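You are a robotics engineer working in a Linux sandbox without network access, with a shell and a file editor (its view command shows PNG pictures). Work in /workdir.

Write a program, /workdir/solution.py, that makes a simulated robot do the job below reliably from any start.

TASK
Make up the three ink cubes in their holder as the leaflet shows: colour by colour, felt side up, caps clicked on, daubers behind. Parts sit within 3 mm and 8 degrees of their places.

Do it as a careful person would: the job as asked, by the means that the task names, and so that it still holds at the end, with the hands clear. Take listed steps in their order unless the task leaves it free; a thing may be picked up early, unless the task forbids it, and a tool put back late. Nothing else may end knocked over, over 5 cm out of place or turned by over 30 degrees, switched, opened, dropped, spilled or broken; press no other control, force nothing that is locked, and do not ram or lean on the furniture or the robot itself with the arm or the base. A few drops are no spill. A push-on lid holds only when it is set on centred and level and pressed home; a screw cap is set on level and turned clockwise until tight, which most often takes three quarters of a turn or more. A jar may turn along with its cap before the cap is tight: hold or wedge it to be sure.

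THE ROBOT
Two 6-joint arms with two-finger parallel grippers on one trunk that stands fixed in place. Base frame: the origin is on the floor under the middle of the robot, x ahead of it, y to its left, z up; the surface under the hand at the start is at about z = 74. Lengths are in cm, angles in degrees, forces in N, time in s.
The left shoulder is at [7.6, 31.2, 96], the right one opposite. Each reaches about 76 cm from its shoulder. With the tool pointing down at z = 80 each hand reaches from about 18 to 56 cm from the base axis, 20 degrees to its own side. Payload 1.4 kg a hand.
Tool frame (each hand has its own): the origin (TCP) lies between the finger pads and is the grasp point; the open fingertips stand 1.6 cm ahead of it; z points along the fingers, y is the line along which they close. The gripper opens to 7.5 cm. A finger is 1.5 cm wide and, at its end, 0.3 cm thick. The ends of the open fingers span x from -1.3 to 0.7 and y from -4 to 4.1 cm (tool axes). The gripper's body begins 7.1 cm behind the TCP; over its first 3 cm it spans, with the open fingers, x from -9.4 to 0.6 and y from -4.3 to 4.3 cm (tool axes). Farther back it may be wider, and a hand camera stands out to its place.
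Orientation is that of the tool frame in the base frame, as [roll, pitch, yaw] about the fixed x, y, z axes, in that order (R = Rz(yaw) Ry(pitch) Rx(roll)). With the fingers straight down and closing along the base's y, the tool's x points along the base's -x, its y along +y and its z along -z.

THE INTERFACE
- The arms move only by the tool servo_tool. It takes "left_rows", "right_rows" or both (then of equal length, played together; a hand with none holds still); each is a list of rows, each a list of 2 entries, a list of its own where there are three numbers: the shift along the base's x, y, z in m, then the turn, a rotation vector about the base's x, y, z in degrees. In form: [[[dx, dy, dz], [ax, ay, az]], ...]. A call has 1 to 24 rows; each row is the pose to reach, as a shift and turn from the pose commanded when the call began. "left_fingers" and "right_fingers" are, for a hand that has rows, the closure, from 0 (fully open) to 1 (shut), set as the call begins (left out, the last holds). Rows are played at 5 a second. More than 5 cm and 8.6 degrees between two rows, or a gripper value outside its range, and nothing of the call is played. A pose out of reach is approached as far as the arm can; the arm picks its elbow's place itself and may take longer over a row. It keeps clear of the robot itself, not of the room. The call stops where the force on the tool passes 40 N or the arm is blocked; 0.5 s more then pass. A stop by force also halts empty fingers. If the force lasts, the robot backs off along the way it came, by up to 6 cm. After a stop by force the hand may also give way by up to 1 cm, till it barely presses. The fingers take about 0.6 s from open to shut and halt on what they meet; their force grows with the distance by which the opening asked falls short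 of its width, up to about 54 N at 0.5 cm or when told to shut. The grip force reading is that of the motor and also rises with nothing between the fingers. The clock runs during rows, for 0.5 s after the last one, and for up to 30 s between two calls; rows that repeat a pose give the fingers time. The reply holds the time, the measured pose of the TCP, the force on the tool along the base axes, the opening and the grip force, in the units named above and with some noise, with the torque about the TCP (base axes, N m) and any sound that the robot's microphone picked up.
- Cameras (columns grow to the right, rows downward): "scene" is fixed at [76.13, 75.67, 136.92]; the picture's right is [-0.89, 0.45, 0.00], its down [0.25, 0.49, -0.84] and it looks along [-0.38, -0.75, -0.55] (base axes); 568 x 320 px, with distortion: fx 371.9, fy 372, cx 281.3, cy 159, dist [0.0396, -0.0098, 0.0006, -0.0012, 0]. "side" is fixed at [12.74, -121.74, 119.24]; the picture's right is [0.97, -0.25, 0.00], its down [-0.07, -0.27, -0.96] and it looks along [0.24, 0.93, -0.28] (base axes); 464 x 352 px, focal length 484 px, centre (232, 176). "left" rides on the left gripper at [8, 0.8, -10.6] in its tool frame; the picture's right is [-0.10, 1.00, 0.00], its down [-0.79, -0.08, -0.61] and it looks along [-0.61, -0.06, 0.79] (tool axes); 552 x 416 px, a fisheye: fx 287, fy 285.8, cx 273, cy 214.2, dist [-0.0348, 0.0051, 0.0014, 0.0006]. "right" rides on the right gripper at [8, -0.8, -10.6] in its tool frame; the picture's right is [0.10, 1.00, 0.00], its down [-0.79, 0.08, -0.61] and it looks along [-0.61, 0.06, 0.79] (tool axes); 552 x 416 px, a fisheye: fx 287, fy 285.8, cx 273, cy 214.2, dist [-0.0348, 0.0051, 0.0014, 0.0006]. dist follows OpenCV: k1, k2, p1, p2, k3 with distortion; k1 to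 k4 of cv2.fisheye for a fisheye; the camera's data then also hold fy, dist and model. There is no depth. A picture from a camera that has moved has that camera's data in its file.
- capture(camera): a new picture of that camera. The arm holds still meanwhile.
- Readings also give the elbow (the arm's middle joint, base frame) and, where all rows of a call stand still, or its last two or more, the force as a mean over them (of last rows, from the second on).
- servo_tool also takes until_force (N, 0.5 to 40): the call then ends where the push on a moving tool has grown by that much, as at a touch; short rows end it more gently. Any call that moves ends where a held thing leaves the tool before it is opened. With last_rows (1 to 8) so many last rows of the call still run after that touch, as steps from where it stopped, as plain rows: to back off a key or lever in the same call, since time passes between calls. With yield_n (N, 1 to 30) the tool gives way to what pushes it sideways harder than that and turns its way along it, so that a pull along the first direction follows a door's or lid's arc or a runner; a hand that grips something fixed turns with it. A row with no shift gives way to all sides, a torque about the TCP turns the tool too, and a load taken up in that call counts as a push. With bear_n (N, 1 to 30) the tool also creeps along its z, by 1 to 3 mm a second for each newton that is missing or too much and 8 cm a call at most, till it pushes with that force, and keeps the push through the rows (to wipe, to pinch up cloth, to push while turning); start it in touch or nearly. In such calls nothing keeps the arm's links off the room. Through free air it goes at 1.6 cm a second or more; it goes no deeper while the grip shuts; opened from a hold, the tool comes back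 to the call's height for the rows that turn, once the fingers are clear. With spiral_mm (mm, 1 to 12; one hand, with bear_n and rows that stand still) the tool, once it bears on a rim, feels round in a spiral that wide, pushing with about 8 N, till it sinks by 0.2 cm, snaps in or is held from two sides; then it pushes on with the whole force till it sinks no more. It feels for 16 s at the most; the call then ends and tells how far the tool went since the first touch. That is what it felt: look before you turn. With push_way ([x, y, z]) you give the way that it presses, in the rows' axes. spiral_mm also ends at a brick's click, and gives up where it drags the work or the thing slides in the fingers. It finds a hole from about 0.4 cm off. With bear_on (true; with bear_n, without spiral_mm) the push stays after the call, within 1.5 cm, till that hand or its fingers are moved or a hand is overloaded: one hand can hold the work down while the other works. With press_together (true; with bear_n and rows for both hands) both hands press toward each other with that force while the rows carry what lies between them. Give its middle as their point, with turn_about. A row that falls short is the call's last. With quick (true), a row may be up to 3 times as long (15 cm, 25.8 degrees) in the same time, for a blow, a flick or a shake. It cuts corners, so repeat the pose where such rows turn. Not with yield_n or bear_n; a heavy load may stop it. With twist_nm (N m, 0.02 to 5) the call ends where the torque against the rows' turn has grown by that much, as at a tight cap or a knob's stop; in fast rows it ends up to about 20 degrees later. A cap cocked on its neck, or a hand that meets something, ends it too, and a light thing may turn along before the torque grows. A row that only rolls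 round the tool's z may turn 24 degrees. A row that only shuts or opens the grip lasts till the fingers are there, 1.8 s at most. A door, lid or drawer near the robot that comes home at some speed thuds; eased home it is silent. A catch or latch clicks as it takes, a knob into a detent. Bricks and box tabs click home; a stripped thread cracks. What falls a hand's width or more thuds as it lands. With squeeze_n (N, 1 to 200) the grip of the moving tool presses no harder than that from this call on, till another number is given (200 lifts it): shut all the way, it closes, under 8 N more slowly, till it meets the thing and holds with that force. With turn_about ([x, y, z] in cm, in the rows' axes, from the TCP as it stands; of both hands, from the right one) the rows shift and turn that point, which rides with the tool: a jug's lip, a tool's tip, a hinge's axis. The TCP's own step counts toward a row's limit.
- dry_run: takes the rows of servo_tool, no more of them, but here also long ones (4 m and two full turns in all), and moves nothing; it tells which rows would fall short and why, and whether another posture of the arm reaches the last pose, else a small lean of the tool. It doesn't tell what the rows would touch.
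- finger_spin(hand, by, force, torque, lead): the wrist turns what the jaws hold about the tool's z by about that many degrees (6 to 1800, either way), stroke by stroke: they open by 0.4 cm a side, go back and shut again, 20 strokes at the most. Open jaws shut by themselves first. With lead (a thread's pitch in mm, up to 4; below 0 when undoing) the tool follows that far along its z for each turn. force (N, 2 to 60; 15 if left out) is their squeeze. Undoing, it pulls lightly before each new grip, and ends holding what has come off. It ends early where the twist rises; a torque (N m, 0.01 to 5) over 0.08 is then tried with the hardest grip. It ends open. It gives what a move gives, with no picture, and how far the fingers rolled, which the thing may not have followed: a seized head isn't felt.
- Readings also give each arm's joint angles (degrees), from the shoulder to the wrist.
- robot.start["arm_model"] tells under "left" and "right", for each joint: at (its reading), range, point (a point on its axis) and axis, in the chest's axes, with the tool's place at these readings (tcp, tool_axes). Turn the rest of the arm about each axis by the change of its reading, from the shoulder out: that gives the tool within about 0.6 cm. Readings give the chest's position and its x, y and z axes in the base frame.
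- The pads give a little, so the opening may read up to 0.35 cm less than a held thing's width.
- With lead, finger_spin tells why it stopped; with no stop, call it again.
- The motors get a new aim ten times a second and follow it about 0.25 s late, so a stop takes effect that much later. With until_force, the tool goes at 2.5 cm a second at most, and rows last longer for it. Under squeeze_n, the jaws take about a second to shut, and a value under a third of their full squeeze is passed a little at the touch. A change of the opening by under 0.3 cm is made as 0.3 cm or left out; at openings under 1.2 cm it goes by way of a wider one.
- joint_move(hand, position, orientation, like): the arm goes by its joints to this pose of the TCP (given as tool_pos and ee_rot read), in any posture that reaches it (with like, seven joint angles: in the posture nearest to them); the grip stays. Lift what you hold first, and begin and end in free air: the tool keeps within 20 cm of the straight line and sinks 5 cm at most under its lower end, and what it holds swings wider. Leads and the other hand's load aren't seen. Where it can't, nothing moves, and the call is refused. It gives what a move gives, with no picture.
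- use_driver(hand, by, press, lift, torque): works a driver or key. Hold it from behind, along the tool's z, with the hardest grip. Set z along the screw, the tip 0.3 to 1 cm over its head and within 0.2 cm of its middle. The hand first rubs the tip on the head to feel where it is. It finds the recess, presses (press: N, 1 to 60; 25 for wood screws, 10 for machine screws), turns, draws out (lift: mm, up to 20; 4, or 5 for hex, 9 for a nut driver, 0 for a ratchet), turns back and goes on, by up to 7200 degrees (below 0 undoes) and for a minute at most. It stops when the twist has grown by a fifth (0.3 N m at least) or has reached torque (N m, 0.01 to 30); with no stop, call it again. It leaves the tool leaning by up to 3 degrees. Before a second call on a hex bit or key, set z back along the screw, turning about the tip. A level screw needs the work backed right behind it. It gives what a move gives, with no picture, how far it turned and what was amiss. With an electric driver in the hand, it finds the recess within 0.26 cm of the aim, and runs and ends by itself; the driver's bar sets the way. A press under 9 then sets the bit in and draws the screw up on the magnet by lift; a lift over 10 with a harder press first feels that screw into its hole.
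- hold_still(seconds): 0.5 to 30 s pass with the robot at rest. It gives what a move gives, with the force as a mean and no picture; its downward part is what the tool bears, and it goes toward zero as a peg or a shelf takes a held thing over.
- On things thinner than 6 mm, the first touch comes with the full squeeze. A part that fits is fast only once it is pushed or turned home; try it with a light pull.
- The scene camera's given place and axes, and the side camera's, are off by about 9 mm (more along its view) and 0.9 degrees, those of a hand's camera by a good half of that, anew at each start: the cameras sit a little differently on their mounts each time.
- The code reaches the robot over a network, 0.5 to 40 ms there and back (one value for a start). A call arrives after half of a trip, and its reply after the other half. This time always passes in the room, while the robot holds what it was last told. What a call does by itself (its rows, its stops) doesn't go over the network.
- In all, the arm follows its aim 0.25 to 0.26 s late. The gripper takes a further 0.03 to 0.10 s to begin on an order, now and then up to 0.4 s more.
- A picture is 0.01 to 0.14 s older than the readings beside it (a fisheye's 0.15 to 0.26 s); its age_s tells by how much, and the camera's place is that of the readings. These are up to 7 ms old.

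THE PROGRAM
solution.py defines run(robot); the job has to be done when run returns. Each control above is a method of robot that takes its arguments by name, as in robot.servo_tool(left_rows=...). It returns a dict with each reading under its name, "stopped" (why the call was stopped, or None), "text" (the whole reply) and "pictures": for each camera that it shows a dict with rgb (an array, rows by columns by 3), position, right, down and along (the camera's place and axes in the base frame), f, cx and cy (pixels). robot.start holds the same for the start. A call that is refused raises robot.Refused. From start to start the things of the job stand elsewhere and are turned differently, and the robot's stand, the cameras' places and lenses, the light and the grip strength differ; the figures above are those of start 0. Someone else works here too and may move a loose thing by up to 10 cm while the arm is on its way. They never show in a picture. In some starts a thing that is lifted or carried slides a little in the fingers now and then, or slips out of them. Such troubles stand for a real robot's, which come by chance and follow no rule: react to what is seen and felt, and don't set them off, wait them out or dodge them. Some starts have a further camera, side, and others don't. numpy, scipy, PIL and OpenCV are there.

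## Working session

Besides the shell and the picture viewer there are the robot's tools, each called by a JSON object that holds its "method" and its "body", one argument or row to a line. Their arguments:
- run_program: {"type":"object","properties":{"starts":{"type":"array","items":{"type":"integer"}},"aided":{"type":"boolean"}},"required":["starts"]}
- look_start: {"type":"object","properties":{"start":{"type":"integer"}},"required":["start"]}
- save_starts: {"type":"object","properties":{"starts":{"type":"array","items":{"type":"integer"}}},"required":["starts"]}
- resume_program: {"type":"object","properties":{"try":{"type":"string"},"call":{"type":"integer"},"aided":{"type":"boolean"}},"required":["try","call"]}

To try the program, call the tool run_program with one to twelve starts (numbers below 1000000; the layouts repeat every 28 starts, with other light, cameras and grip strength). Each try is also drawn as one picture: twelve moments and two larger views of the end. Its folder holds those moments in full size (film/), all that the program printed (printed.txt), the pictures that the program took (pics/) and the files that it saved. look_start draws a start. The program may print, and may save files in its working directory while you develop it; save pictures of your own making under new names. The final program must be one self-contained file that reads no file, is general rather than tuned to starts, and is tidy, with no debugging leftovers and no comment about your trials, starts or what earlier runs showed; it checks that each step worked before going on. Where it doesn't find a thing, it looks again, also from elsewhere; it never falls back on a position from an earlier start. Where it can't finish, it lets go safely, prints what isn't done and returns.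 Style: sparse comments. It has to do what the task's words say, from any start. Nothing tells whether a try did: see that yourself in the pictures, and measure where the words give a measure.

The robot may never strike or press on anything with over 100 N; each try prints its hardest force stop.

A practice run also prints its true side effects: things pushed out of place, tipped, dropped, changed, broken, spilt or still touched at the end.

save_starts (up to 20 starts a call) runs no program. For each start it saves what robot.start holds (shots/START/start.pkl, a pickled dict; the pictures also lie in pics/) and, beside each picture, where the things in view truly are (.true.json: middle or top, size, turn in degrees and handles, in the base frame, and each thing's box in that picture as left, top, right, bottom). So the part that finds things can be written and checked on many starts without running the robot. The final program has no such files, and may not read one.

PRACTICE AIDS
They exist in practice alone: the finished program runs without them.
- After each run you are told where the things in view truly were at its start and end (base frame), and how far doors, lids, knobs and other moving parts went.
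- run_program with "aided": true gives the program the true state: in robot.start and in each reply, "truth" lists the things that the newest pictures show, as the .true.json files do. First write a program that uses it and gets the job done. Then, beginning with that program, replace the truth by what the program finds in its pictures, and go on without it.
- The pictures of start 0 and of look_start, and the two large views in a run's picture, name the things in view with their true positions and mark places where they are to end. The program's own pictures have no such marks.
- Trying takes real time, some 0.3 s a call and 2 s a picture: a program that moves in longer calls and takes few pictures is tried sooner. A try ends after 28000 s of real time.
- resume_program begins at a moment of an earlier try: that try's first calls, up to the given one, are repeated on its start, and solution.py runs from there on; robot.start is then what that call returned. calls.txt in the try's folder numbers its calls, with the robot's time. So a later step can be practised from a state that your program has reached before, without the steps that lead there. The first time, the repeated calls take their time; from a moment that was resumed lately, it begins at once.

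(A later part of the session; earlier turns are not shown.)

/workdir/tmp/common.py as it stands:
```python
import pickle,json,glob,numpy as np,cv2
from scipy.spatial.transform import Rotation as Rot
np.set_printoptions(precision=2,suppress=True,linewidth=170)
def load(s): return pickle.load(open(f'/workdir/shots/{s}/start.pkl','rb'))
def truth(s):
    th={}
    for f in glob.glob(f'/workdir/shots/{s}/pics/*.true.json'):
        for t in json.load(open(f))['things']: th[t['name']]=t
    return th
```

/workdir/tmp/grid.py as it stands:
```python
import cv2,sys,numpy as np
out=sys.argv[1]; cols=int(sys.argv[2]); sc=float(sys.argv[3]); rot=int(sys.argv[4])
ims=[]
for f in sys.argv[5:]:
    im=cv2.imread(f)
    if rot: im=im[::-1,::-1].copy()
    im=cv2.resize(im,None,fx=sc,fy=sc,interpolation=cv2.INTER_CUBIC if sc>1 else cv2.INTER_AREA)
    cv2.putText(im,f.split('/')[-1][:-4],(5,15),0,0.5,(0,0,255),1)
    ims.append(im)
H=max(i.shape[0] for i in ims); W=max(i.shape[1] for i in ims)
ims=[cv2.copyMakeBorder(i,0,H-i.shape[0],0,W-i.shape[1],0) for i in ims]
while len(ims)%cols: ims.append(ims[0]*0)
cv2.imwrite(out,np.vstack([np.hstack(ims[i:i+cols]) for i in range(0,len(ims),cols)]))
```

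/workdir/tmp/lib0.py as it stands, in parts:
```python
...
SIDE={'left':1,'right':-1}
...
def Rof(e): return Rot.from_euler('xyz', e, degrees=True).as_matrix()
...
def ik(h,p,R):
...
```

{"method": "run_program", "body": {
  "starts": [0],
  "aided": true
}}

```text
start 0: the program ran to its end; ended at 162 s after 165 calls; force stops 0; side effects: none; picture: runs/005_start0/film.png
truly, at the start (base frame, cm): orange cube base middle [42.3, -41.5, 75.0], turned 44.0 degrees; orange felt insert middle [57.5, -22.2, 74.7], turned 8.0 degrees; orange ink dauber middle [49.3, 17.0, 76.4], turned -2.0 degrees; purple cube base middle [35.8, 19.8, 75.0], turned -6.0 degrees; purple felt insert middle [45.5, 26.5, 74.7], turned 116.0 degrees; purple ink dauber middle [54.3, -27.4, 76.4], turned -81.0 degrees; teal cube base middle [53.1, 30.2, 75.0], turned 111.0 degrees; teal felt insert middle [39.7, 6.7, 74.7], turned -32.0 degrees; teal ink dauber middle [58.4, -9.1, 76.4], turned 4.0 degrees; orange cube cap middle [42.1, 14.6, 74.8], turned -79.0 degrees; purple cube cap middle [33.5, -18.5, 74.8], turned -119.0 degrees; teal cube cap middle [57.3, 17.1, 74.8], turned -111.0 degrees
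truly, at the end (base frame, cm): orange cube base middle [42.3, -41.5, 75.0], turned 44.0 degrees; orange felt insert middle [57.5, -22.2, 74.7], turned 8.0 degrees; orange ink dauber middle [49.3, 17.0, 76.4], turned -2.0 degrees; purple cube base middle [35.8, 19.8, 75.0], turned -6.0 degrees; purple felt insert middle [45.5, 26.5, 74.7], turned 116.0 degrees; purple ink dauber middle [54.3, -27.4, 76.4], turned -81.0 degrees; teal cube base middle [53.1, 30.2, 75.0], turned 111.0 degrees; teal felt insert middle [39.7, 6.7, 74.7], turned -32.0 degrees; teal ink dauber middle [58.4, -9.1, 76.4], turned 4.0 degrees; orange cube cap middle [42.1, 14.6, 74.8], turned -79.0 degrees; purple cube cap middle [33.5, -18.5, 74.8], turned -119.0 degrees; teal cube cap middle [57.3, 17.1, 74.8], turned -111.0 degrees
4.2]
skip [48, -6, 88]
  !! None ['right hand out of reach, approached as far as the arm can: row 2 (row 2: joint 4 at its end (1 is at the shoulder); short by 0.2 cm and 7.0 degrees)']
 right [47.67 -4.1  83.83] err [ 1.67  1.9  -2.17] [  3.13 -12.66 142.71] F [0.5, -0.7, 0.1] w 7.49
       [35.59 72.29 22.75 85.32 89.8  47.61] [35.6, 72.6, 0.0, 22.3, 85.6, 89.8, -47.6]
  !! None ['right hand out of reach, approached as far as the arm can: row 1 (row 1: joint 4 at its end (1 is at the shoulder); short by 1.6 cm and 4.0 degrees)']
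 right [47.76 -3.61 84.04] err [ 1.76 -3.61  0.04] [  3.48 -28.31 150.13] F [0.3, -1.6, 0.9] w 7.49
       [35.72 75.27 16.07 88.26 89.14 46.68] [35.7, 75.2, 0.0, 16.2, 88.2, 89.2, -46.7]
 right [ 45.6  -11.73  83.43] err [ 1.6  -3.73 -0.57] [-46.66  20.57 143.33] F [1.11, 1.02, -0.53] w 7.49
       [ 40.03  36.85  99.89  33.2  117.15  84.1 ] [40.0, 36.9, 0.0, 99.9, 33.2, 117.1, -84.1]
 right [41.7  -3.89 89.46] err [ 1.7  -3.89 -0.54] [-25.12  -5.18 150.16] F [-0.21, -0.12, -0.7] w 7.49
       [ 46.79  26.12  97.49  43.84 104.13 106.72] [46.8, 26.1, 0.0, 97.4, 43.9, 104.1, -106.7]
  !! None ['right hand out of reach, approached as far as the arm can: row 3 (row 3: joint 6 at its end (1 is at the shoulder); short by 1.1 cm and 5.0 degrees)']
 right [40.87 -0.89 87.83] err [ 2.87 -6.89  1.83] [-44.29 -21.65 126.69] F [0.9, -0.3, -1.0] w 7.49
       [ 49.97  23.58 108.9   26.31 104.63 117.57] [49.9, 23.6, 0.0, 108.8, 26.3, 104.6, -117.6]
 right [ 42.57 -17.12  94.11] err [ 2.57 -7.12  2.11] [ 20.39   3.43 134.8 ] F [-1.06, -0.62, -0.54] w 7.49
       [ 27.2   29.19  77.39  80.96  93.88 109.56] [27.2, 29.1, 0.0, 77.5, 80.9, 93.9, -109.6]
  !! None ['right hand out of reach, approached as far as the arm can: row 4 (row 4: joint 6 at its end (1 is at the shoulder); short by 2.7 cm and 0.0 degrees)']
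0 right [ 40.23 -25.56  93.89] err [ 8.23 12.44  1.89] [-14.77   3.7  135.07] F [0.46, 0.24, 0.03] w 7.49
0.2 right [ 40.17 -25.54  93.99] err [ 8.17 12.46  1.99] [-14.91   3.35 135.1 ] F [0.26, 0.07, 0.11] w 6.01
0.4 right [ 40.17 -25.52  93.99] err [ 8.17 12.48  1.99] [-14.91   3.35 135.1 ] F [0.1, -0.13, -0.06] w 4.49
0.6 right [ 40.17 -25.52  93.99] err [ 8.17 12.48  1.99] [-14.91   3.35 135.1 ] F [-0.22, 0.25, 0.14] w 3.0
0.8 right [ 40.17 -25.51  93.99] err [ 8.17 12.49  1.99] [-14.91   3.35 135.1 ] F [-0.17, -0.15, 0.05] w 1.49
1 right [ 40.17 -25.51  93.99] err [ 8.17 12.49  1.99] [-14.91   3.35 135.1 ] F [0.15, 0.19, -0.03] w 0.0
```

```bash
cd /workdir; R=runs/005_start0; grep -v step $R/printed.txt | cut -c1-170 | head -52; grep step $R/printed.txt | cut -d' ' -f3- | sed 's/F.*//' | head -60
```

```text
 left [44.    7.99 88.19] err [ 0.   -0.01  0.19] [-0.4 -0.4 -0.1] F [-1.73, 0.86, -0.52] w 7.49
       [ 27.38  50.38  54.7   74.37  89.83 -27.28] [27.4, 50.5, 0.0, 54.6, 74.5, 89.8, 27.2]
 left [45.98 -0.04 84.08] err [-0.02 -0.04  0.08] [-0.1  -0.1   0.08] F [-1.23, 0.55, -0.54] w 7.49
       [ 35.94  59.96  45.31  66.47  95.84 -35.61] [35.9, 60.0, 0.0, 45.2, 66.6, 95.9, 35.6]
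 left [49.97  0.15 81.72] err [-0.03  0.15 -0.28] [0.27 0.3  0.43] F [2.29, -1.5, -0.23] w 7.49
       [ 36.14  55.03  61.36  43.47 104.62 -33.89] [36.1, 55.0, 0.0, 61.4, 43.5, 104.6, 33.9]
 left [51.93  4.05 81.6 ] err [-0.07  0.05 -0.4 ] [0.1  0.28 0.1 ] F [1.9, -0.91, -0.34] w 7.49
       [30.03 51.36 68.97 35.3  94.21 -9.22] [30.0, 51.3, 0.0, 68.9, 35.4, 94.2, 9.2]
 left [50.08 -3.92 82.32] err [0.08 0.08 0.32] [ 0.   -0.13  0.35] F [-2.25, 1.44, 0.16] w 7.49
       [37.42 52.86 66.13 30.93 88.96  1.97] [37.4, 52.8, 0.0, 66.3, 30.8, 88.9, -2.0]
 left [50.23  4.09 86.42] err [0.23 0.09 0.42] [-0.5  -0.75  0.22] F [-2.36, 1.62, -0.33] w 7.49
       [30.6  66.28 27.82 75.12 88.37  9.03] [30.6, 66.3, 0.0, 27.9, 75.1, 88.4, -9.0]
 left [48.05  0.09 83.83] err [ 0.05  0.09 -0.17] [0.3  0.1  0.37] F [1.0, -0.45, 0.08] w 7.49
       [34.07 57.2  51.29 60.14 73.8  53.93] [34.0, 57.0, 0.0, 51.6, 60.0, 73.8, -53.9]
 left [48.17  4.1  84.05] err [0.17 0.1  0.05] [-0.1 -0.1  0.2] F [-2.56, 1.84, -0.18] w 7.49
       [35.68 70.38 26.03 83.45 89.98 54.12] [35.7, 70.4, 0.0, 26.0, 83.5, 90.0, -54.1]
skip [48, 6, 88]
  !! None ['left hand out of reach, approached as far as the arm can: row 2 (row 2: joint 4 at its end (1 is at the shoulder); short by 0.1 cm and 7.0 degrees)']
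 left [48.93  3.34 83.94] err [ 2.93 -2.66 -2.06] [  -0.6   -16.36 -142.12] F [-0.6, 1.0, -0.2] w 7.49
       [35.4  74.54 17.62 84.82 89.67 47.25] [35.4, 74.7, 0.0, 17.4, 84.9, 89.7, -47.2]
  !! None ['left hand out of reach, approached as far as the arm can: row 1 (row 1: joint 4 at its end (1 is at the shoulder); short by 1.5 cm and 4.0 degrees)']
 left [48.31  3.43 83.4 ] err [ 2.31  3.43 -0.6 ] [  -2.53  -29.7  -149.44] F [0.7, -0.1, -0.5] w 7.49
       [35.42 74.22 19.52 84.65 88.9  46.36] [35.4, 74.0, 0.0, 19.9, 84.4, 88.9, -46.3]
 left [45.39 11.82 83.51] err [ 1.39  3.82 -0.49] [  46.15   20.7  -143.28] F [0.9, -0.98, -0.66] w 7.49
       [ 40.06  36.54 100.04  33.73 116.95  83.77] [40.1, 36.5, 0.0, 100.1, 33.7, 117.0, -83.8]
 left [41.49  3.97 89.58] err [ 1.49  3.97 -0.42] [  24.95   -5.58 -149.42] F [-0.29, 0.33, -0.68] w 7.49
       [ 46.91  25.6   97.93  43.79 104.02 105.85] [46.9, 25.6, 0.0, 98.0, 43.7, 104.0, -105.9]
  !! None ['left hand out of reach, approached as far as the arm can: row 3 (row 3: joint 6 at its end (1 is at the shoulder); short by 0.8 cm and 5.0 degrees)']
 left [40.73  0.81 87.78] err [2.73 6.81 1.78] [  44.27  -21.92 -126.97] F [0.7, 0.3, 0.2] w 7.49
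       [ 50.13  23.44 109.28  25.96 104.54 117.73] [50.2, 23.4, 0.0, 109.4, 25.9, 104.6, -117.7]
 left [42.48 16.74 93.97] err [2.48 6.74 1.97] [ -20.16    2.44 -134.96] F [-1.46, 0.75, -0.5] w 7.49
       [ 27.6   28.71  78.3   79.83  93.47 109.22] [27.6, 28.7, 0.0, 78.3, 79.9, 93.5, -109.2]
  !! None ['left hand out of reach, approached as far as the arm can: row 5 (row 5: joint 6 at its end (1 is at the shoulder); short by 2.1 cm and 2.0 degrees)']
  !! None ['left hand out of reach, approached as far as the arm can: row 1 (row 1: joint 6 at its end (1 is at the shoulder); short by 1.5 cm and 3.0 degrees)']
  !! None ['left hand out of reach, approached as far as the arm can: row 8 (row 8: joint 6 at its end (1 is at the shoulder); short by 0.1 cm and 6.0 degrees)']
  !! None ['left hand out of reach, approached as far as the arm can: row 4 (row 4: joint 4 at its end (1 is at the shoulder); short by 1.7 cm and 4.0 degrees)']
0 left [34.19 44.45 94.32] err [2.19 6.45 2.32] [ 24.74  18.33 -85.66] F [0.8, -0.07, 0.02] w 7.49
0.2 left [34.19 44.45 94.32] err [2.19 6.45 2.32] [ 24.74  18.33 -85.66] F [-0.04, 0.11, -0.1] w 6.01
0.4 left [34.19 44.45 94.32] err [2.19 6.45 2.32] [ 24.74  18.33 -85.66] F [-0.07, 0.09, 0.08] w 4.49
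0.6 left [34.21 44.4  94.29] err [2.21 6.4  2.29] [ 24.89  18.05 -85.64] F [0.13, -0.14, -0.1] w 3.0
0.8 left [34.21 44.4  94.29] err [2.21 6.4  2.29] [ 24.89  18.05 -85.64] F [0.02, 0.07, 0.1] w 1.49
1 left [34.21 44.41 94.29] err [2.21 6.41 2.29] [ 24.89  18.05 -85.64] F [-0.11, 0.04, -0.01] w 0.0
 right [43.97 -8.04 88.04] err [-0.03 -0.04  0.04] [0.4 0.  0.3] F [-2.27, -1.2, 0.01] w 7.49
       [ 27.3   50.75  54.44  74.62  89.64 -27.  ] [27.3, 50.7, 0.0, 54.6, 74.5, 89.7, 27.0]
 right [45.82 -0.11 84.06] err [-0.18 -0.11  0.06] [0.1  0.   0.12] F [-1.04, -0.72, -0.22] w 7.49
       [ 35.89  59.22  46.77  65.81  95.75 -35.37] [35.9, 59.2, 0.0, 46.8, 65.8, 95.7, 35.4]
 right [49.73  0.01 81.64] err [-0.27  0.01 -0.36] [-0.09  0.3  -0.14] F [1.32, 0.68, -0.1] w 7.49
       [ 36.38  54.65  62.27  42.84 104.47 -33.91] [36.4, 54.7, 0.0, 62.2, 42.9, 104.4, 33.9]
 right [51.84 -3.99 81.61] err [-0.16  0.01 -0.39] [-0.19  0.25  0.16] F [2.22, 1.07, -0.32] w 7.49
       [30.16 51.24 69.17 35.23 94.24 -9.06] [30.1, 51.2, 0.0, 69.3, 35.1, 94.2, 9.1]
 right [49.91  3.97 82.04] err [-0.09 -0.03  0.04] [ 0.19 -0.1  -0.25] F [-1.36, -1.05, -0.09] w 7.49
       [37.52 52.7  67.11 30.01 88.8   1.89] [37.5, 52.8, 0.0, 67.0, 30.1, 88.8, -1.9]
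[42.23 26.37 88.5 ] err [2.13 6.37 2.5 ] [ 52.5   18.11 -72.07] 
[42.38 26.36 88.52] err [2.18 6.36 2.52] [ 52.43  18.03 -72.06] 
[42.45 26.3  88.42] err [2.15 6.3  2.42] [ 52.5   18.11 -72.07] 
[42.46 26.32 88.4 ] err [2.06 6.32 2.4 ] [ 52.5   18.11 -72.07] 
[42.58 26.29 88.41] err [2.08 6.29 2.41] [ 52.41  18.07 -71.97] 
[42.74 26.27 88.44] err [2.14 6.27 2.44] [ 52.52  17.96 -72.05] 
[42.79 26.25 88.48] err [2.09 6.25 2.48] [ 52.57  17.92 -71.95] 
[42.79 26.25 88.49] err [2.19 6.25 2.49] [ 52.57  17.92 -71.95] 
[42.79 26.25 88.49] err [2.29 6.25 2.49] [ 52.57  17.92 -71.95] 
[42.69 26.3  88.42] err [2.29 6.3  2.42] [ 52.5   18.11 -72.07] 
[42.53 26.39 88.29] err [2.23 6.39 2.29] [ 52.5   18.38 -72.18] 
[42.51 26.31 88.27] err [2.31 6.31 2.27] [ 52.46  18.26 -72.27] 
[42.47 26.31 88.29] err [2.37 6.31 2.29] [ 52.46  18.26 -72.27] 
[42.43 26.26 88.29] err [2.43 6.26 2.29] [ 52.46  18.26 -72.27] 
[42.19 26.39 88.2 ] err [2.29 6.39 2.2 ] [ 52.36  18.48 -72.29] 
[42.09 26.36 88.21] err [2.29 6.36 2.21] [ 52.45  18.41 -72.28] 
[42.03 26.42 88.24] err [2.33 6.42 2.24] [ 52.45  18.41 -72.28] 
[42.03 26.42 88.24] err [2.33 6.32 2.24] [ 52.45  18.41 -72.28] 
[41.94 26.5  88.28] err [2.24 6.3  2.28] [ 52.42  18.45 -72.19] 
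[42.   26.6  88.31] err [2.3  6.3  2.31] [ 52.42  18.45 -72.19] 
[41.99 26.68 88.33] err [2.29 6.28 2.33] [ 52.43  18.3  -72.18] 
[41.94 26.81 88.3 ] err [2.24 6.31 2.3 ] [ 52.5   18.38 -72.18] 
[41.96 26.93 88.35] err [2.26 6.33 2.35] [ 52.57  18.46 -72.19] 
[42.   27.04 88.29] err [2.3  6.34 2.29] [ 52.57  18.46 -72.19] 
[42.   26.99 88.33] err [2.3  6.39 2.33] [ 52.5   18.38 -72.18] 
[41.98 26.91 88.34] err [2.28 6.41 2.34] [ 52.61  18.26 -72.27] 
[41.95 26.88 88.33] err [2.25 6.48 2.33] [ 52.58  18.31 -72.18] 
[41.96 26.89 88.37] err [2.26 6.59 2.37] [ 52.49  18.27 -72.08] 
[42.04 26.73 88.44] err [2.34 6.53 2.44] [ 52.53  18.07 -72.16] 
[42.02 26.6  88.5 ] err [2.32 6.5  2.5 ] [ 52.58  18.04 -72.06] 
[42.05 26.51 88.44] err [2.35 6.51 2.44] [ 52.53  18.07 -72.16] 
[42.04 26.29 88.47] err [2.34 6.39 2.47] [ 52.52  17.96 -72.05] 
[42.08 26.19 88.51] err [2.38 6.39 2.51] [ 52.45  17.87 -72.05] 
[42.04 26.14 88.51] err [2.34 6.44 2.51] [ 52.46  17.99 -72.15] 
[42.04 26.14 88.51] err [2.34 6.44 2.41] [ 52.46  17.99 -72.15] 
[42.02 26.11 88.58] err [2.32 6.41 2.38] [ 52.38  18.06 -72.16] 
[42.01 26.12 88.59] err [2.31 6.42 2.29] [ 52.38  18.06 -72.16] 
[41.97 26.15 88.61] err [2.27 6.45 2.21] [ 52.38  18.33 -72.28] 
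[41.93 26.16 88.69] err [2.23 6.46 2.19] [ 52.36  18.48 -72.29] 
[41.89 26.18 88.73] err [2.19 6.48 2.13] [ 52.31  18.52 -72.39] 
[41.9  26.07 88.87] err [2.2  6.37 2.17] [ 52.31  18.52 -72.39] 
[41.91 26.06 88.87] err [2.21 6.36 2.27] [ 52.36  18.48 -72.29] 
[41.95 26.04 88.86] err [2.25 6.34 2.36] [ 52.38  18.33 -72.28] 
[41.95 26.06 88.82] err [2.25 6.36 2.42] [ 52.46  18.26 -72.27] 
[41.97 26.05 88.81] err [2.27 6.35 2.51] [ 52.36  18.22 -72.17] 
[42.01 26.02 88.8 ] err [2.31 6.32 2.6 ] [ 52.38  18.06 -72.16] 
[41.97 26.07 88.63] err [2.27 6.37 2.53] [ 52.38  18.06 -72.16] 
[42.02 26.03 88.58] err [2.32 6.33 2.58] [ 52.43  18.03 -72.06] 
[42.01 26.02 88.39] err [2.31 6.32 2.49] [ 52.46  17.99 -72.15] 
[42.04 26.01 88.29] err [2.34 6.31 2.49] [ 52.46  17.99 -72.15] 
[42.   26.02 88.26] err [2.3  6.32 2.56] [ 52.46  17.99 -72.15] 
```

```bash
cd /workdir; P=runs/005_start0/pics; ls $P/*left.png | sed 's/.*\///' | tr '\n' ' '; F=($(ls $P/*left.png)); python3 tmp/grid.py tmp/a.png 4 0.8 1 ${F[@]:1:8} ${F[@]:15:12}
```

```text
000_left.png 004_left.png 006_left.png 008_left.png 011_left.png 013_left.png 015_left.png 018_left.png 020_left.png 022_left.png 024_left.png 027_left.png 029_left.png 031_left.png 034_left.png 036_left.png 038_left.png 040_left.png 043_left.png 045_left.png 047_left.png 050_left.png 052_left.png 054_left.png 057_left.png 059_left.png 061_left.png 066_left.png 069_left.png 071_left.png 073_left.png 076_left.png 078_left.png 
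```

View /workdir/tmp/a.png

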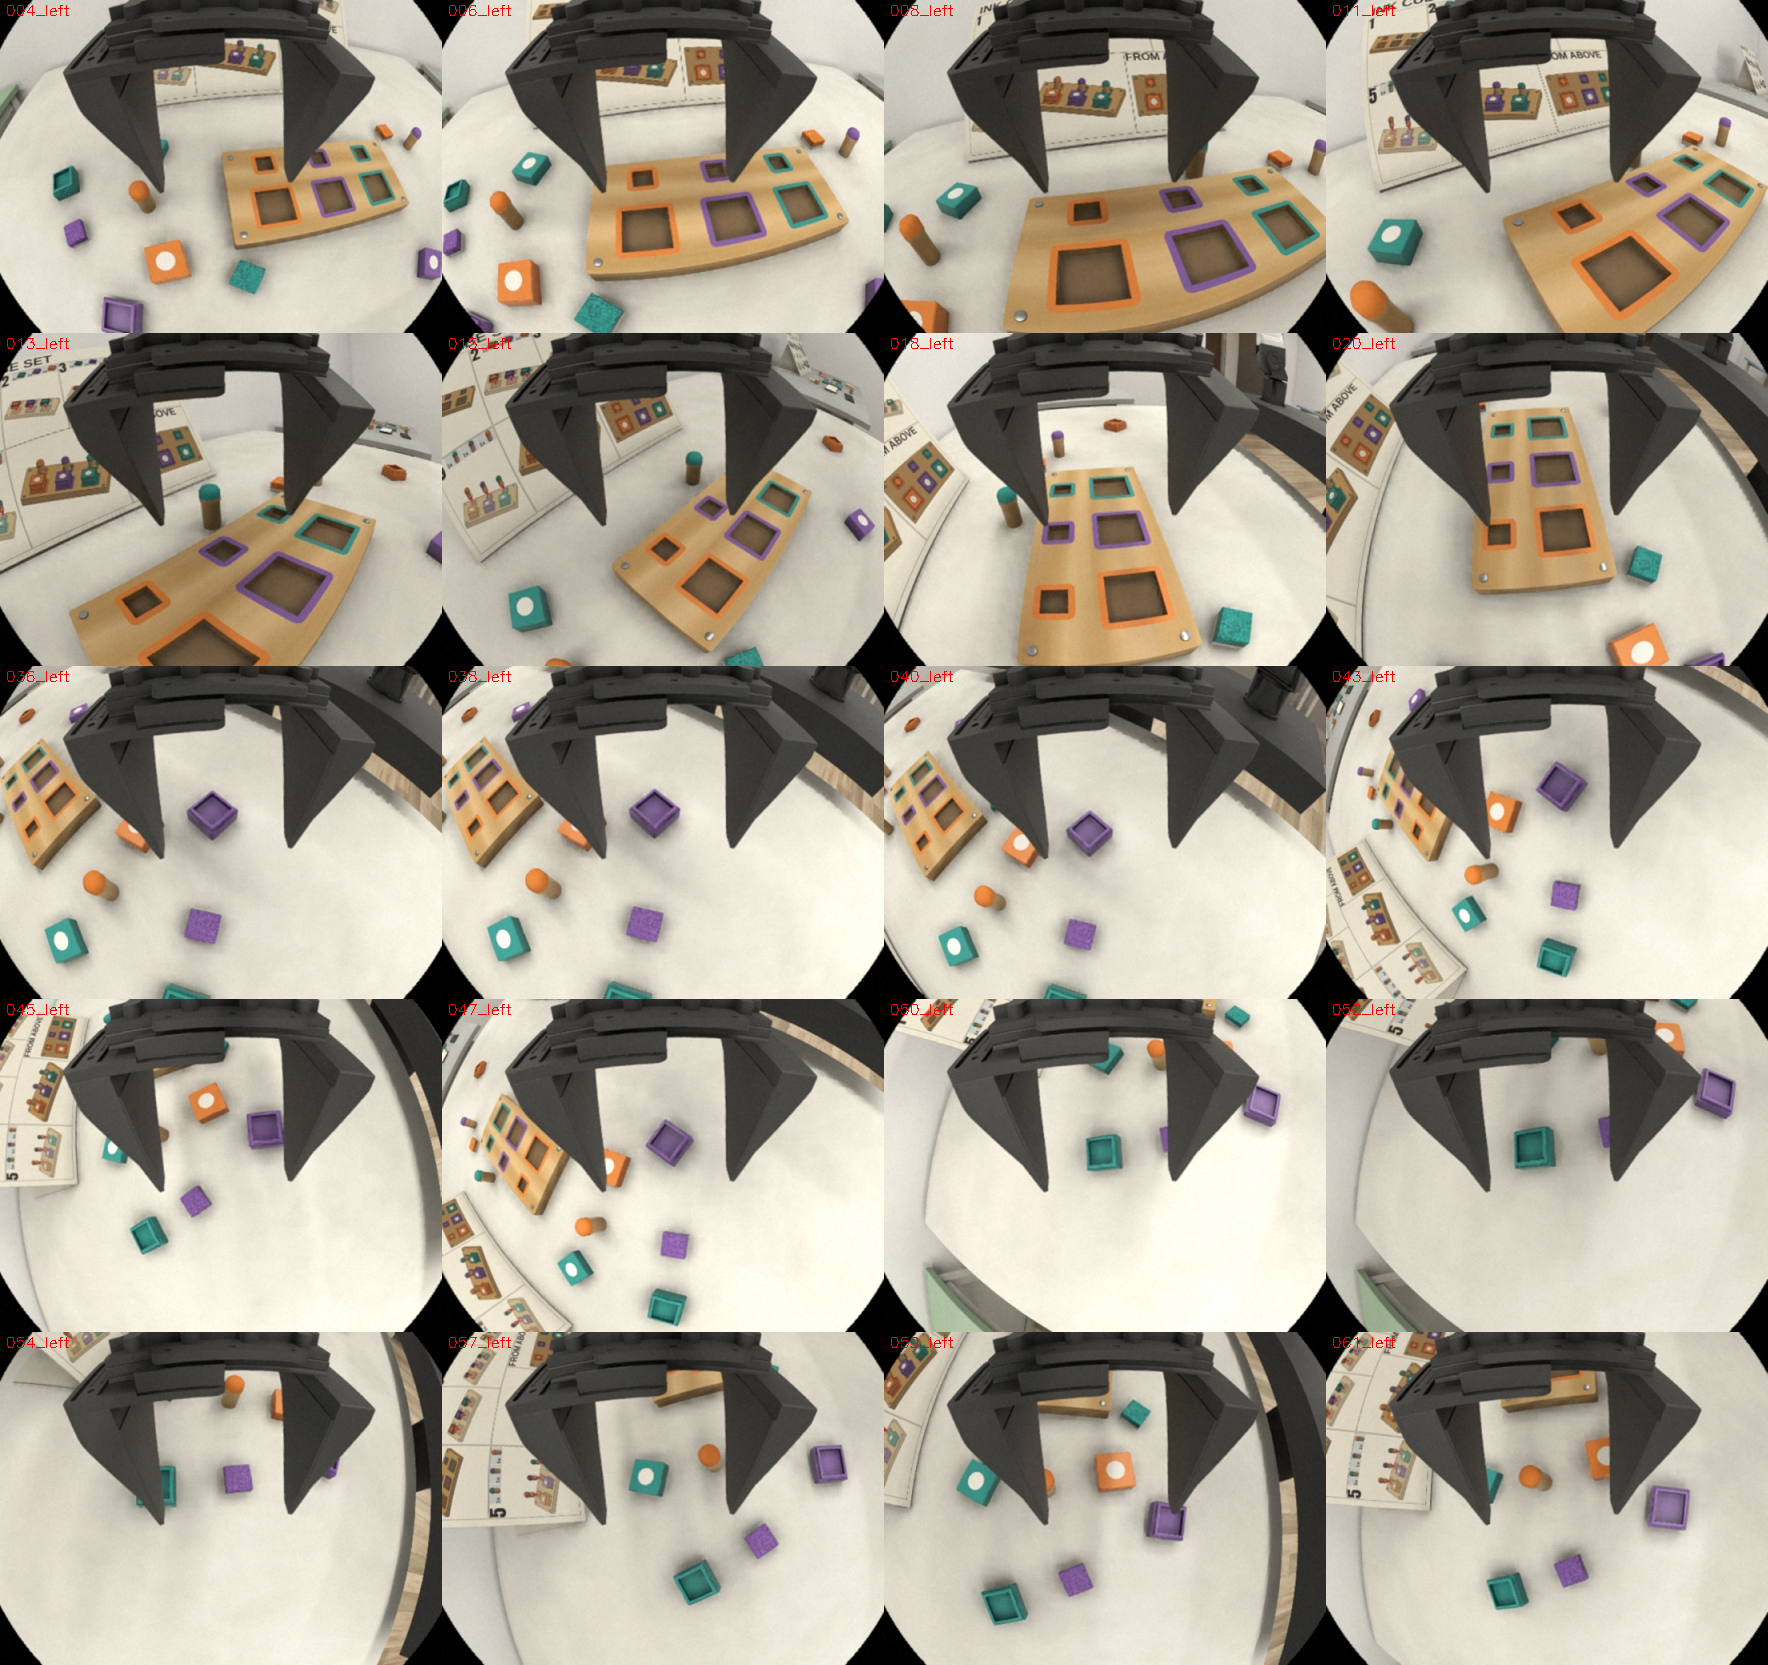

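```bash
cd /workdir/tmp; cat >> common.py <<'E'
class Cam:
    def __init__(s,pic):
        s.p=np.array(pic['position'],float); R=np.array([pic['right'],pic['down'],pic['along']]).T
        u,_,v=np.linalg.svd(R); s.R=u@v
        s.f=np.array([pic['f'],pic.get('fy',pic['f'])]); s.c=np.array([pic['cx'],pic['cy']]); s.model=pic.get('model'); s.k=np.array(pic.get('dist',[0]*5),float); s.rgb=pic.get('rgb')
    def proj(s,P):
        X=(np.asarray(P,float)-s.p)@s.R
        return s.projc(X)
    def projc(s,X):
        if s.model=='fisheye':
            r=np.hypot(X[...,0],X[...,1])+1e-12; t=np.arctan2(r,X[...,2]); t2=t*t; k=s.k
            d=t*(1+t2*(k[0]+t2*(k[1]+t2*(k[2]+t2*k[3]))))
            return X[...,:2]*(d/r)[...,None]*s.f+s.c
        x,y=X[...,0]/X[...,2],X[...,1]/X[...,2]; r2=x*x+y*y; k=s.k; g=1+r2*(k[0]+r2*(k[1]+r2*k[4]))
        return np.stack([x*g+2*k[2]*x*y+k[3]*(r2+2*x*x),y*g+k[2]*(r2+2*y*y)+2*k[3]*x*y],-1)*s.f+s.c
def rect(cam,z,x0,x1,y0,y1,res=20):
    xs=np.arange(x1,x0,-1/res); ys=np.arange(y1,y0,-1/res)
    X,Y=np.meshgrid(xs,ys,indexing='ij'); uv=cam.proj(np.stack([X,Y,X*0+z],-1)).astype(np.float32)
    return cv2.remap(cam.rgb,uv[...,0],uv[...,1],cv2.INTER_CUBIC)
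E
python3 - <<'E'
from common import *
L=pickle.load(open('../runs/005_start0/log.pkl','rb'))
C=[l for l in L if l[0]=='cap']
print([(i,l[1][0],l[5]) for i,l in enumerate(C)][::4])
ims=[rect(Cam(C[i][2]),75.6,40,60,-18,12,28) for i in (1,2,6,33)]
cv2.imwrite('a.png',np.vstack([np.hstack(ims[:2]),np.hstack(ims[2:])])[:,:,::-1])
E
```

```text
[(0, 'l', 'holder'), (4, 'l', 'holder'), (8, 'l', 'holder'), (12, 'l', 'holder'), (16, 'l', 'part'), (20, 'l', 'part'), (24, 'l', 'part'), (28, 'l', 'fingers'), (32, 'r', 'holder'), (36, 'r', 'holder'), (40, 'r', 'holder'), (44, 'r', 'holder'), (48, 'r', 'fingers')]
```

View /workdir/tmp/a.png

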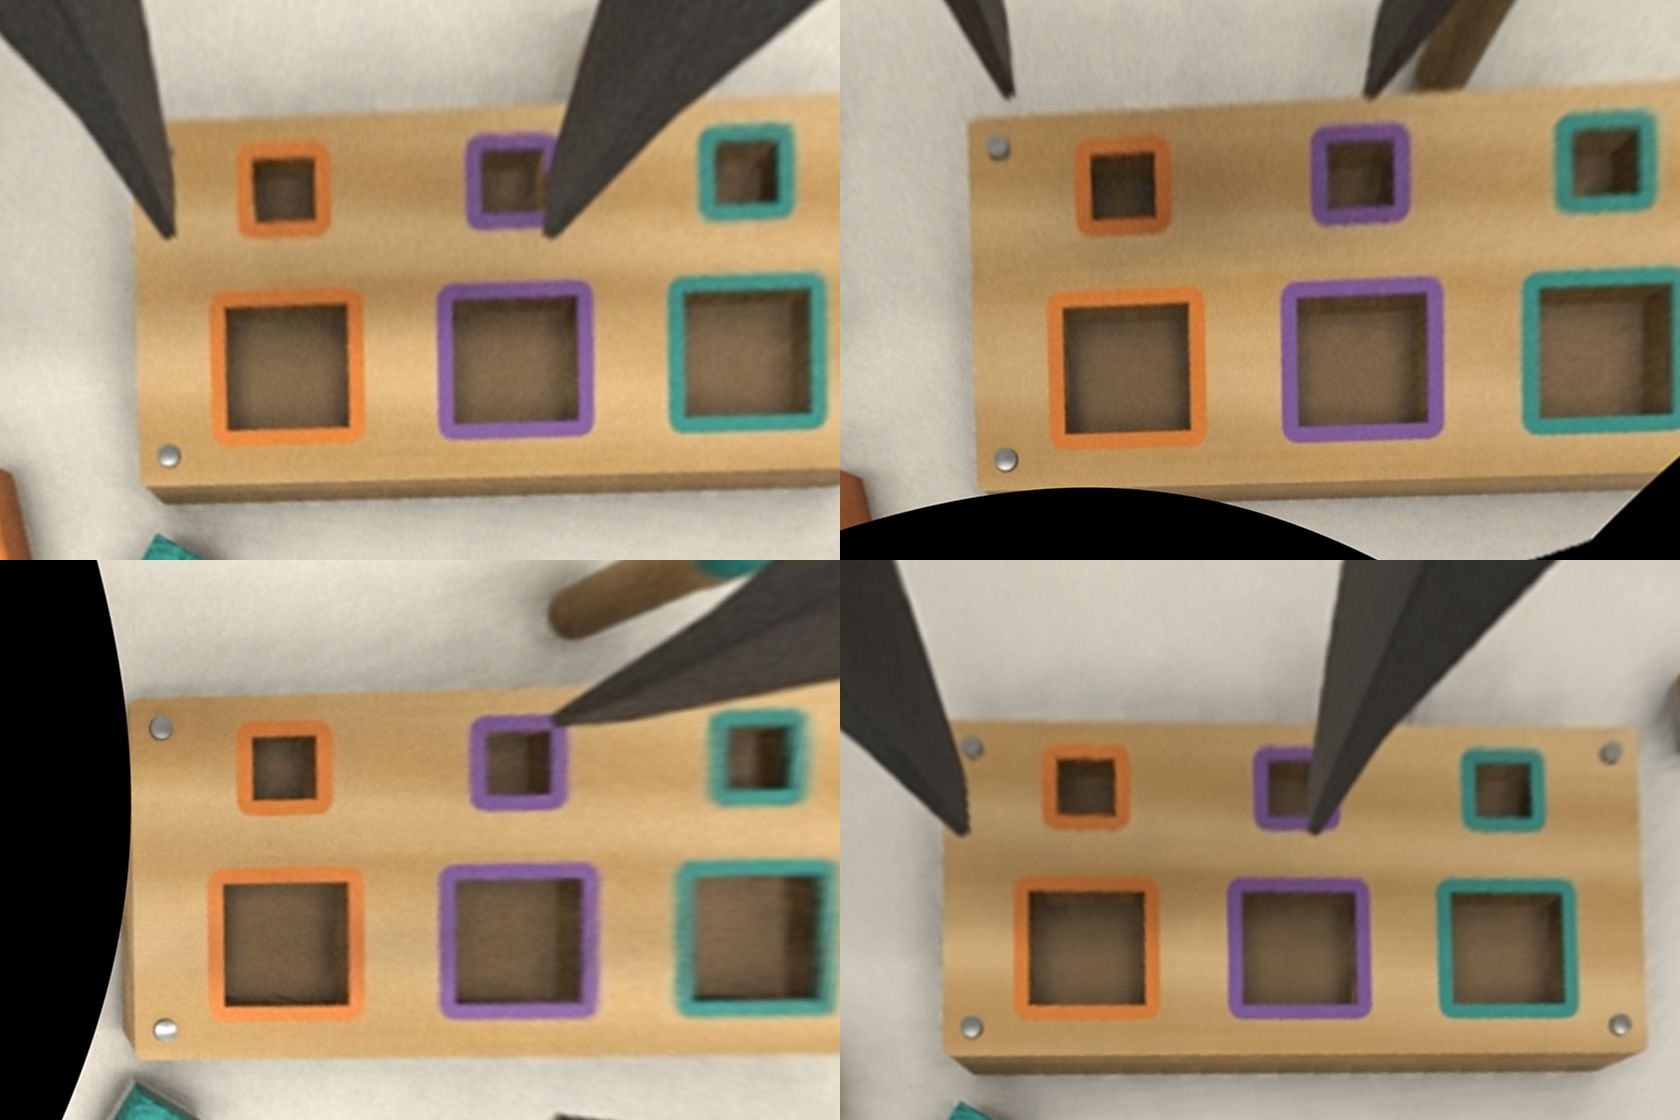

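```bash
cd /workdir/tmp; cat > hfit.py <<'E'
from common import *
from scipy.optimize import least_squares
from scipy import ndimage as ni
G0=np.array([2.15,2.65,1.1,1.6,6.5])  # big in/out, small in/out, row gap ; pitch 8
def hpts(G,n=(7,3)):
    P=[];N=[];K=[]
    for c in range(3):
        for row in (0,1):
            for io in (0,1):
                a=G[2*row+io]; lim=(1.9,0.85)[row]
                for nx,ny in ((1,0),(-1,0),(0,1),(0,-1)):
                    for t in np.linspace(-lim,lim,n[row]):
                        P.append([row*G[4]+nx*a-ny*t,8*(1-c)+ny*a+nx*t,0]); s=1 if io else -1
                        N.append([s*nx,s*ny,0]); K.append((c,row,io))
    return np.array(P),np.array(N,float),np.array(K)
def feat(rgb,lin=True):
    f=rgb.astype(np.float32)/255
    return f**2.2 if lin else f
def sample(img,uv):
    sh=uv.shape[:-1]; u=uv.reshape(-1,sh[-1],2).astype(np.float32)
    return cv2.remap(img,u[...,0],u[...,1],cv2.INTER_CUBIC).reshape(*sh,-1)
COL=np.array([[225,130,55],[130,90,165],[55,150,140]])/255.; WOOD=np.array([205,165,105])/255.; DARK=np.array([100,75,50])/255.
def measure(cam,img,Rm,t,G,span,lin):
    P,N,K=hpts(G); X=P@Rm.T+t; uv=cam.projc(X); T=np.cross(N,[0,0,1])
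    tt=cam.projc(X+0.01*T@Rm.T)-uv; tt/=np.linalg.norm(tt,axis=1)[:,None]; nn=np.stack([tt[:,1],-tt[:,0]],1)
    dn=cam.projc(X+0.01*N@Rm.T)-uv; sg=np.sign((dn*nn).sum(1)); nn*=sg[:,None]; scale=(dn*nn).sum(1)*100
    o=np.arange(-span-2,span+2.01,.25)
    pr=np.mean([sample(img,uv[:,None]+o[None,:,None]*nn[:,None]+k*tt[:,None]) for k in (-2,-1,0,1,2)],0)
    g=2.2 if lin else 1
    d=np.where(K[:,2:3]==1,WOOD**g,DARK**g)-COL[K[:,0]]**g; d/=np.linalg.norm(d,axis=1)[:,None]
    s=np.einsum('nmc,nc->nm',pr,d); gr=ni.gaussian_filter1d(s,3,axis=1,order=1)[:,8:-8]; oo=o[8:-8]
    i=np.clip(gr.argmax(1),1,len(oo)-2); r=np.arange(len(i)); a,b,c=gr[r,i-1],gr[r,i],gr[r,i+1]
    off=oo[i]+.25*np.clip(.5*(a-c)/(a-2*b+c-1e-9),-1,1)
    raw=cam.rgb.astype(np.float32); pv=sample(raw,uv[:,None]+np.array([-4,-2,0,2,4])[None,:,None]*nn[:,None])
    dark=((pv.max(2)-pv.min(2))<14).any(1)
    ok=(b>0.004)&(abs(off)<span-.3)&~dark&(uv>5).all(1)&(uv<[546,410]).all(1)&(scale>(7 if span<4 else 0))
    return ok,uv+off[:,None]*nn,nn
def fit(cam,Rm,t,G,lin=True,spans=(14,10,6,4,3,2,2)):
    img=feat(cam.rgb,lin)
    for span in spans:
        ok,q,nn=measure(cam,img,Rm,t,G,span,lin); P=hpts(G)[0]
        if ok.sum()<30: return None
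        def res(x): return ((cam.projc(P[ok]@(Rot.from_rotvec(x[:3]).as_matrix()@Rm).T+t+x[3:])-q[ok])*nn[ok]).sum(1)
        s=least_squares(res,np.zeros(6),loss='cauchy',f_scale=span/6)
        Rm=Rot.from_rotvec(s.x[:3]).as_matrix()@Rm; t=t+s.x[3:]
    return Rm,t,ok,q,nn,s.fun
def init(cam,c,yaw):
    # coarse search on purple/teal frame colour
    rgb=cam.rgb.astype(np.float32); m=[None,ni.gaussian_filter(((rgb[...,2]-rgb[...,1])>20)*1.,2),ni.gaussian_filter(((rgb[...,1]-rgb[...,0])>35)*1.,2)]
    P,N,K=hpts(np.array([2.4,2.4,1.35,1.35,6.5])); best=(-1,)
    for z in (-1,0,1):
     for a in (-3,0,3):
      Rw=Rot.from_euler('z',yaw+a,degrees=True).as_matrix()
      for dx in np.arange(-2,2.1,.33):
        for dy in np.arange(-2,2.1,.33):
            uv=cam.proj(P@Rw.T+c+[dx,dy,z]); u=np.clip(np.round(uv).astype(int),0,[551,415])
            sc=sum(m[k][u[K[:,0]==k,1],u[K[:,0]==k,0]].sum() for k in (1,2))
            if sc>best[0]: best=(sc,Rw,c+[dx,dy,z])
    return cam.R.T@best[1],cam.R.T@(best[2]-cam.p)
if __name__=='__main__':
    L=pickle.load(open('../runs/005_start0/log.pkl','rb'))
    C=[l for l in L if l[0]=='cap' and l[5]=='holder']
    for lin in (True,False):
      G=G0.copy(); F=[]
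      for l in C:
        cam=Cam(l[2]); f=fit(cam,*init(cam,np.array([46.9,-6.2,75.6]),1),G,lin,(6,4,3,2,2))
        if f: F.append([cam,f,l])
      for it in range(2):
        def res(x):
            G=x[:5]; P=hpts(G)[0]; o=[]
            for i,(cam,(Rm,t,ok,q,nn,_),l) in enumerate(F):
                y=x[5+6*i:11+6*i]; o.append(((cam.projc(P[ok]@(Rot.from_rotvec(y[:3]).as_matrix()@Rm).T+t+y[3:])-q[ok])*nn[ok]).sum(1))
            return np.concatenate(o)
        s=least_squares(res,np.r_[G,np.zeros(6*len(F))],loss='cauchy',f_scale=.4,max_nfev=8); G=s.x[:5]
        for f in F: f[1]=fit(f[0],f[1][0],f[1][1],G,lin,(3,2,2))
      print(lin,G.round(3).tolist(),np.median(abs(s.fun)))
    for cam,(Rm,t,ok,q,nn,r),l in F:
        print(l[1][0],ok.sum(),'%.2f'%np.median(abs(r)),cam.p+cam.R@t,Rot.from_matrix(cam.R@Rm).as_rotvec(degrees=True),np.array(l[3][l[1]+'_joint angles'])[[0,1,3,4,5,6]])
    pickle.dump([(f[2][1],f[0].p,f[0].R,f[1][0],f[1][1],f[2][3],np.median(abs(f[1][5])),f[1][2].sum()) for f in F],open('hf.pkl','wb'))
E
time python3 hfit.py
```

```text
True [2.192, 2.733, 1.124, 1.667, 6.192] 0.0718726720075008
False [2.167, 2.715, 1.096, 1.647, 6.194] 0.07923637617672288
l 173 0.08 [47.25 -6.55 75.49] [-0.49 -0.72  1.09] [27.4 50.5 54.6 74.5 89.8 27.2]
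l 230 0.09 [46.94 -6.25 75.94] [-1.09 -0.77  1.14] [35.9 60.  45.2 66.6 95.9 35.6]
l 238 0.09 [46.69 -6.25 76.24] [-1.4  -0.86  1.16] [ 36.1  55.   61.4  43.5 104.6  33.9]
l 198 0.09 [46.65 -6.47 76.26] [-1.27 -0.91  1.21] [30.  51.3 68.9 35.4 94.2  9.2]
l 187 0.10 [46.36 -6.06 76.22] [-1.51 -0.56  1.08] [37.4 52.8 66.3 30.8 88.9 -2. ]
l 187 0.07 [46.94 -6.54 75.89] [-1.12 -1.17  1.14] [30.6 66.3 27.9 75.1 88.4 -9. ]
l 197 0.08 [46.45 -6.05 76.01] [-1.15 -0.83  0.98] [ 34.   57.   51.6  60.   73.8 -53.9]
l 185 0.09 [46.6  -6.24 75.88] [-0.9  -1.13  0.98] [ 35.7  70.4  26.   83.5  90.  -54.1]
l 191 0.12 [46.84 -6.18 76.05] [-0.93 -1.03  1.22] [ 35.4  74.7  17.4  84.9  89.7 -47.2]
l 193 0.10 [46.72 -6.18 76.03] [-0.75 -0.95  1.16] [ 35.4  74.   19.9  84.4  88.9 -46.3]
l 220 0.06 [47.25 -6.14 75.96] [-2.31 -1.16  0.89] [  46.9   25.6   98.    43.7  104.  -105.9]
l 240 0.07 [47.18 -5.92 76.09] [-2.41 -0.78  0.87] [  50.2   23.4  109.4   25.9  104.6 -117.7]
l 88 0.08 [47.64 -6.4  75.4 ] [-1.03 -1.29  1.25] [  27.6   28.7   78.3   79.9   93.5 -109.2]
r 220 0.07 [46.51 -3.9  74.39] [1.58 1.64 0.57] [27.3 50.7 54.6 74.5 89.7 27. ]
r 227 0.07 [46.75 -4.6  74.56] [1.31 1.63 0.74] [35.9 59.2 46.8 65.8 95.7 35.4]
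r 239 0.08 [46.87 -4.75 74.77] [0.99 1.44 0.99] [ 36.4  54.7  62.2  42.9 104.4  33.9]
r 196 0.09 [46.57 -4.54 74.86] [1.06 1.17 1.04] [30.1 51.2 69.3 35.1 94.2  9.1]
r 120 0.10 [46.7  -4.95 74.71] [1.09 1.16 1.3 ] [37.5 52.8 67.  30.1 88.8 -1.9]
r 208 0.06 [46.08 -4.53 74.5 ] [1.41 1.35 0.75] [30.9 65.9 29.3 75.  88.5 -8.9]
r 149 0.09 [46.01 -4.88 74.56] [1.68 1.17 0.92] [ 34.1  56.7  51.9  59.8  73.9 -54. ]
r 204 0.08 [45.86 -5.08 74.54] [1.51 1.58 0.51] [ 35.8  68.9  28.8  82.1  89.7 -54.2]
r 209 0.10 [45.96 -5.18 74.59] [1.53 1.49 0.3 ] [ 35.6  72.6  22.3  85.6  89.8 -47.6]
r 204 0.09 [45.76 -5.18 74.33] [1.4  1.74 0.42] [ 35.7  75.2  16.2  88.2  89.2 -46.7]
r 147 0.05 [46.59 -5.22 74.31] [1.03 1.91 0.75] [ 40.   36.9  99.9  33.2 117.1 -84.1]
r 239 0.06 [46.94 -5.47 73.72] [1.04 2.18 0.9 ] [  46.8   26.1   97.4   43.9  104.1 -106.7]
r 239 0.06 [47.41 -5.59 73.81] [0.65 2.09 1.31] [  49.9   23.6  108.8   26.3  104.6 -117.6]
r 192 0.06 [45.94 -4.5  73.86] [1.8  1.77 0.11] [  27.2   29.1   77.5   80.9   93.9 -109.6]
real	0m20.403s
user	0m23.718s
sys	0m0.250s
```

```bash
cd /workdir/tmp; cat > kin.py <<'E'
from common import *
from lib0 import ik,SIDE,Rof
from scipy.optimize import least_squares
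def fk(h,q):
    s=SIDE[h]; q=np.radians(q); az=-s*q[0]; rad=np.array([np.cos(az),np.sin(az),0]); tan=np.array([-rad[1],rad[0],0]); Z=np.array([0,0,1.])
    d=lambda e: np.cos(e)*rad+np.sin(e)*Z
    e1=np.pi/2-q[1]; e2=e1+np.radians(13.76)-q[2]; e3=e1-q[2]-q[3]
    S=np.array([6,30*s,96])+2*rad; E=S+26.4*d(e1); J=E+25.22*d(e2); W=J+7.4*d(e3)
    z=d(e3)*np.sin(q[4])-s*tan*np.cos(q[4]); n=np.cross(tan,d(e3)); a=s*q[5]
    x=n*np.cos(a)-np.cross(n,z)*np.sin(a); R=np.array([x,np.cross(z,x),z]).T
    return W-R@[-4.4,0,-16.63],R,(S,E,J,W,rad)
def mount(h):
    s=SIDE[h]; return np.array([8,.8*s,-10.6])
if __name__=='__main__':
  H=pickle.load(open('hf.pkl','rb'))
  for l in H[:2]+H[-2:]:
    h=l[0]; R=Rof(l[5][h+'_ee_rot']); p=np.array(l[5][h+'_tool_pos']); print(h,(l[1]-p)@R,(R.T@l[2]).T.round(4).tolist(), fk(h,ik(h,p,R))[0]-p, abs(fk(h,ik(h,p,R))[1]-R).max())
  Mn={h:Rot.from_matrix([Rof(l[5][h+'_ee_rot']).T@l[2] for l in H if l[0]==h]).mean().as_matrix() for h in SIDE}
  Pn={h:np.mean([(l[1]-l[5][h+'_tool_pos'])@Rof(l[5][h+'_ee_rot']) for l in H if l[0]==h],0) for h in SIDE}
  print({h:(Mn[h].T.round(4).tolist(),Pn[h].round(3).tolist()) for h in SIDE})
  Q=[ik(l[0],l[1]-l[2]@Mn[l[0]].T@Pn[l[0]],l[2]@Mn[l[0]].T) for l in H]
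  for name,use in (('mount',[0,1,0]),('off',[1,1,0]),('off+sag',[1,1,1])):
    def res(x,pr=True):
        o=[]
        for l,q in zip(H,Q):
            h=l[0]; y=x[5:20] if h=='left' else x[20:35]
            p,R,(S,E,J,W,rad)=fk(h,q); c=p+R@[-4,0,-12]
            tq=np.array([0,((E-S)*.7+(J-S)*.9+(c-S))@rad/100,((J-E)*.9+(c-E))@rad/60,(c-J)@rad/20,0,0])
            qq=q+use[0]*y[:6]+use[2]*tq*np.r_[0,y[12:15],0,0]
            p,R,_=fk(h,qq); cp=p+R@(Pn[h]+y[6:9]); cR=R@Mn[h]@Rot.from_rotvec(y[9:12],degrees=True).as_matrix()
            o+=list((cp+cR@l[4]*(1+x[4])-x[:3])/.1)+list(Rot.from_matrix(cR@l[3]@Rot.from_euler('z',-x[3],degrees=True).as_matrix()).as_rotvec(degrees=True)/.2)
        if not pr: return np.array(o).reshape(-1,6)*[.1,.1,.1,.2,.2,.2]
        for y in (x[5:20],x[20:35]): o+=list(y[:6]/2)+list(y[6:9]/.3)+list(y[9:12]/.4)+list(y[12:]/2)
        return np.array(o)
    s=least_squares(res,np.r_[46.5,-5.5,75.5,1,0,np.zeros(30)]); r=res(s.x,False)
    print(name,s.x[:4],s.x[4].round(4),'\n',s.x[5:20],'\n',s.x[20:],'\n rms',r.std(0))
  print(r)
E
python3 kin.py
```

```text
left [  7.99   0.82 -10.72] [[-0.0981, 0.9952, -0.0005], [-0.7867, -0.0778, -0.6124], [-0.6095, -0.0597, 0.7905]] [0. 0. 0.] 3.8077180297690916e-16
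left [  7.99   0.84 -10.76] [[-0.0966, 0.9953, -0.0009], [-0.7866, -0.0769, -0.6127], [-0.6099, -0.0585, 0.7903]] [-0.  0.  0.] 3.3306690738754696e-16
right [  7.97  -0.82 -10.6 ] [[0.0984, 0.9951, 0.0003], [-0.7866, 0.0779, -0.6125], [-0.6095, 0.06, 0.7905]] [-0. -0.  0.] 2.498001805406602e-16
right [  7.96  -0.79 -10.62] [[0.0975, 0.9952, 0.0014], [-0.7874, 0.078, -0.6114], [-0.6086, 0.0585, 0.7913]] [-0. -0. -0.] 3.3306690738754696e-16
{'left': ([[-0.0973, 0.9953, -0.0008], [-0.7869, -0.0774, -0.6122], [-0.6093, -0.059, 0.7907]], [7.983, 0.771, -10.753]), 'right': ([[0.0975, 0.9952, 0.0005], [-0.7868, 0.0774, -0.6123], [-0.6094, 0.0593, 0.7906]], [7.946, -0.794, -10.61])}AttributeError: 'NoneType' object has no attribute 'radians'

The above exception was the direct cause of the following exception:

Traceback (most recent call last):
  File "/workdir/tmp/kin.py", line 35, in <module>
    s=least_squares(res,np.r_[46.5,-5.5,75.5,1,0,np.zeros(30)]); r=res(s.x,False)
  File "/workdir/tmp/kin.py", line 27, in res
    p,R,(S,E,J,W,rad)=fk(h,q); c=p+R@[-4,0,-12]
                      ~~^^^^^
  File "/workdir/tmp/kin.py", line 5, in fk
    s=SIDE[h]; q=np.radians(q); az=-s*q[0]; rad=np.array([np.cos(az),np.sin(az),0]); tan=np.array([-rad[1],rad[0],0]); Z=np.array([0,0,1.])
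                 ~~~~~~~~~~^^^
TypeError: loop of ufunc does not support argument 0 of type NoneType which has no callable radians method
```

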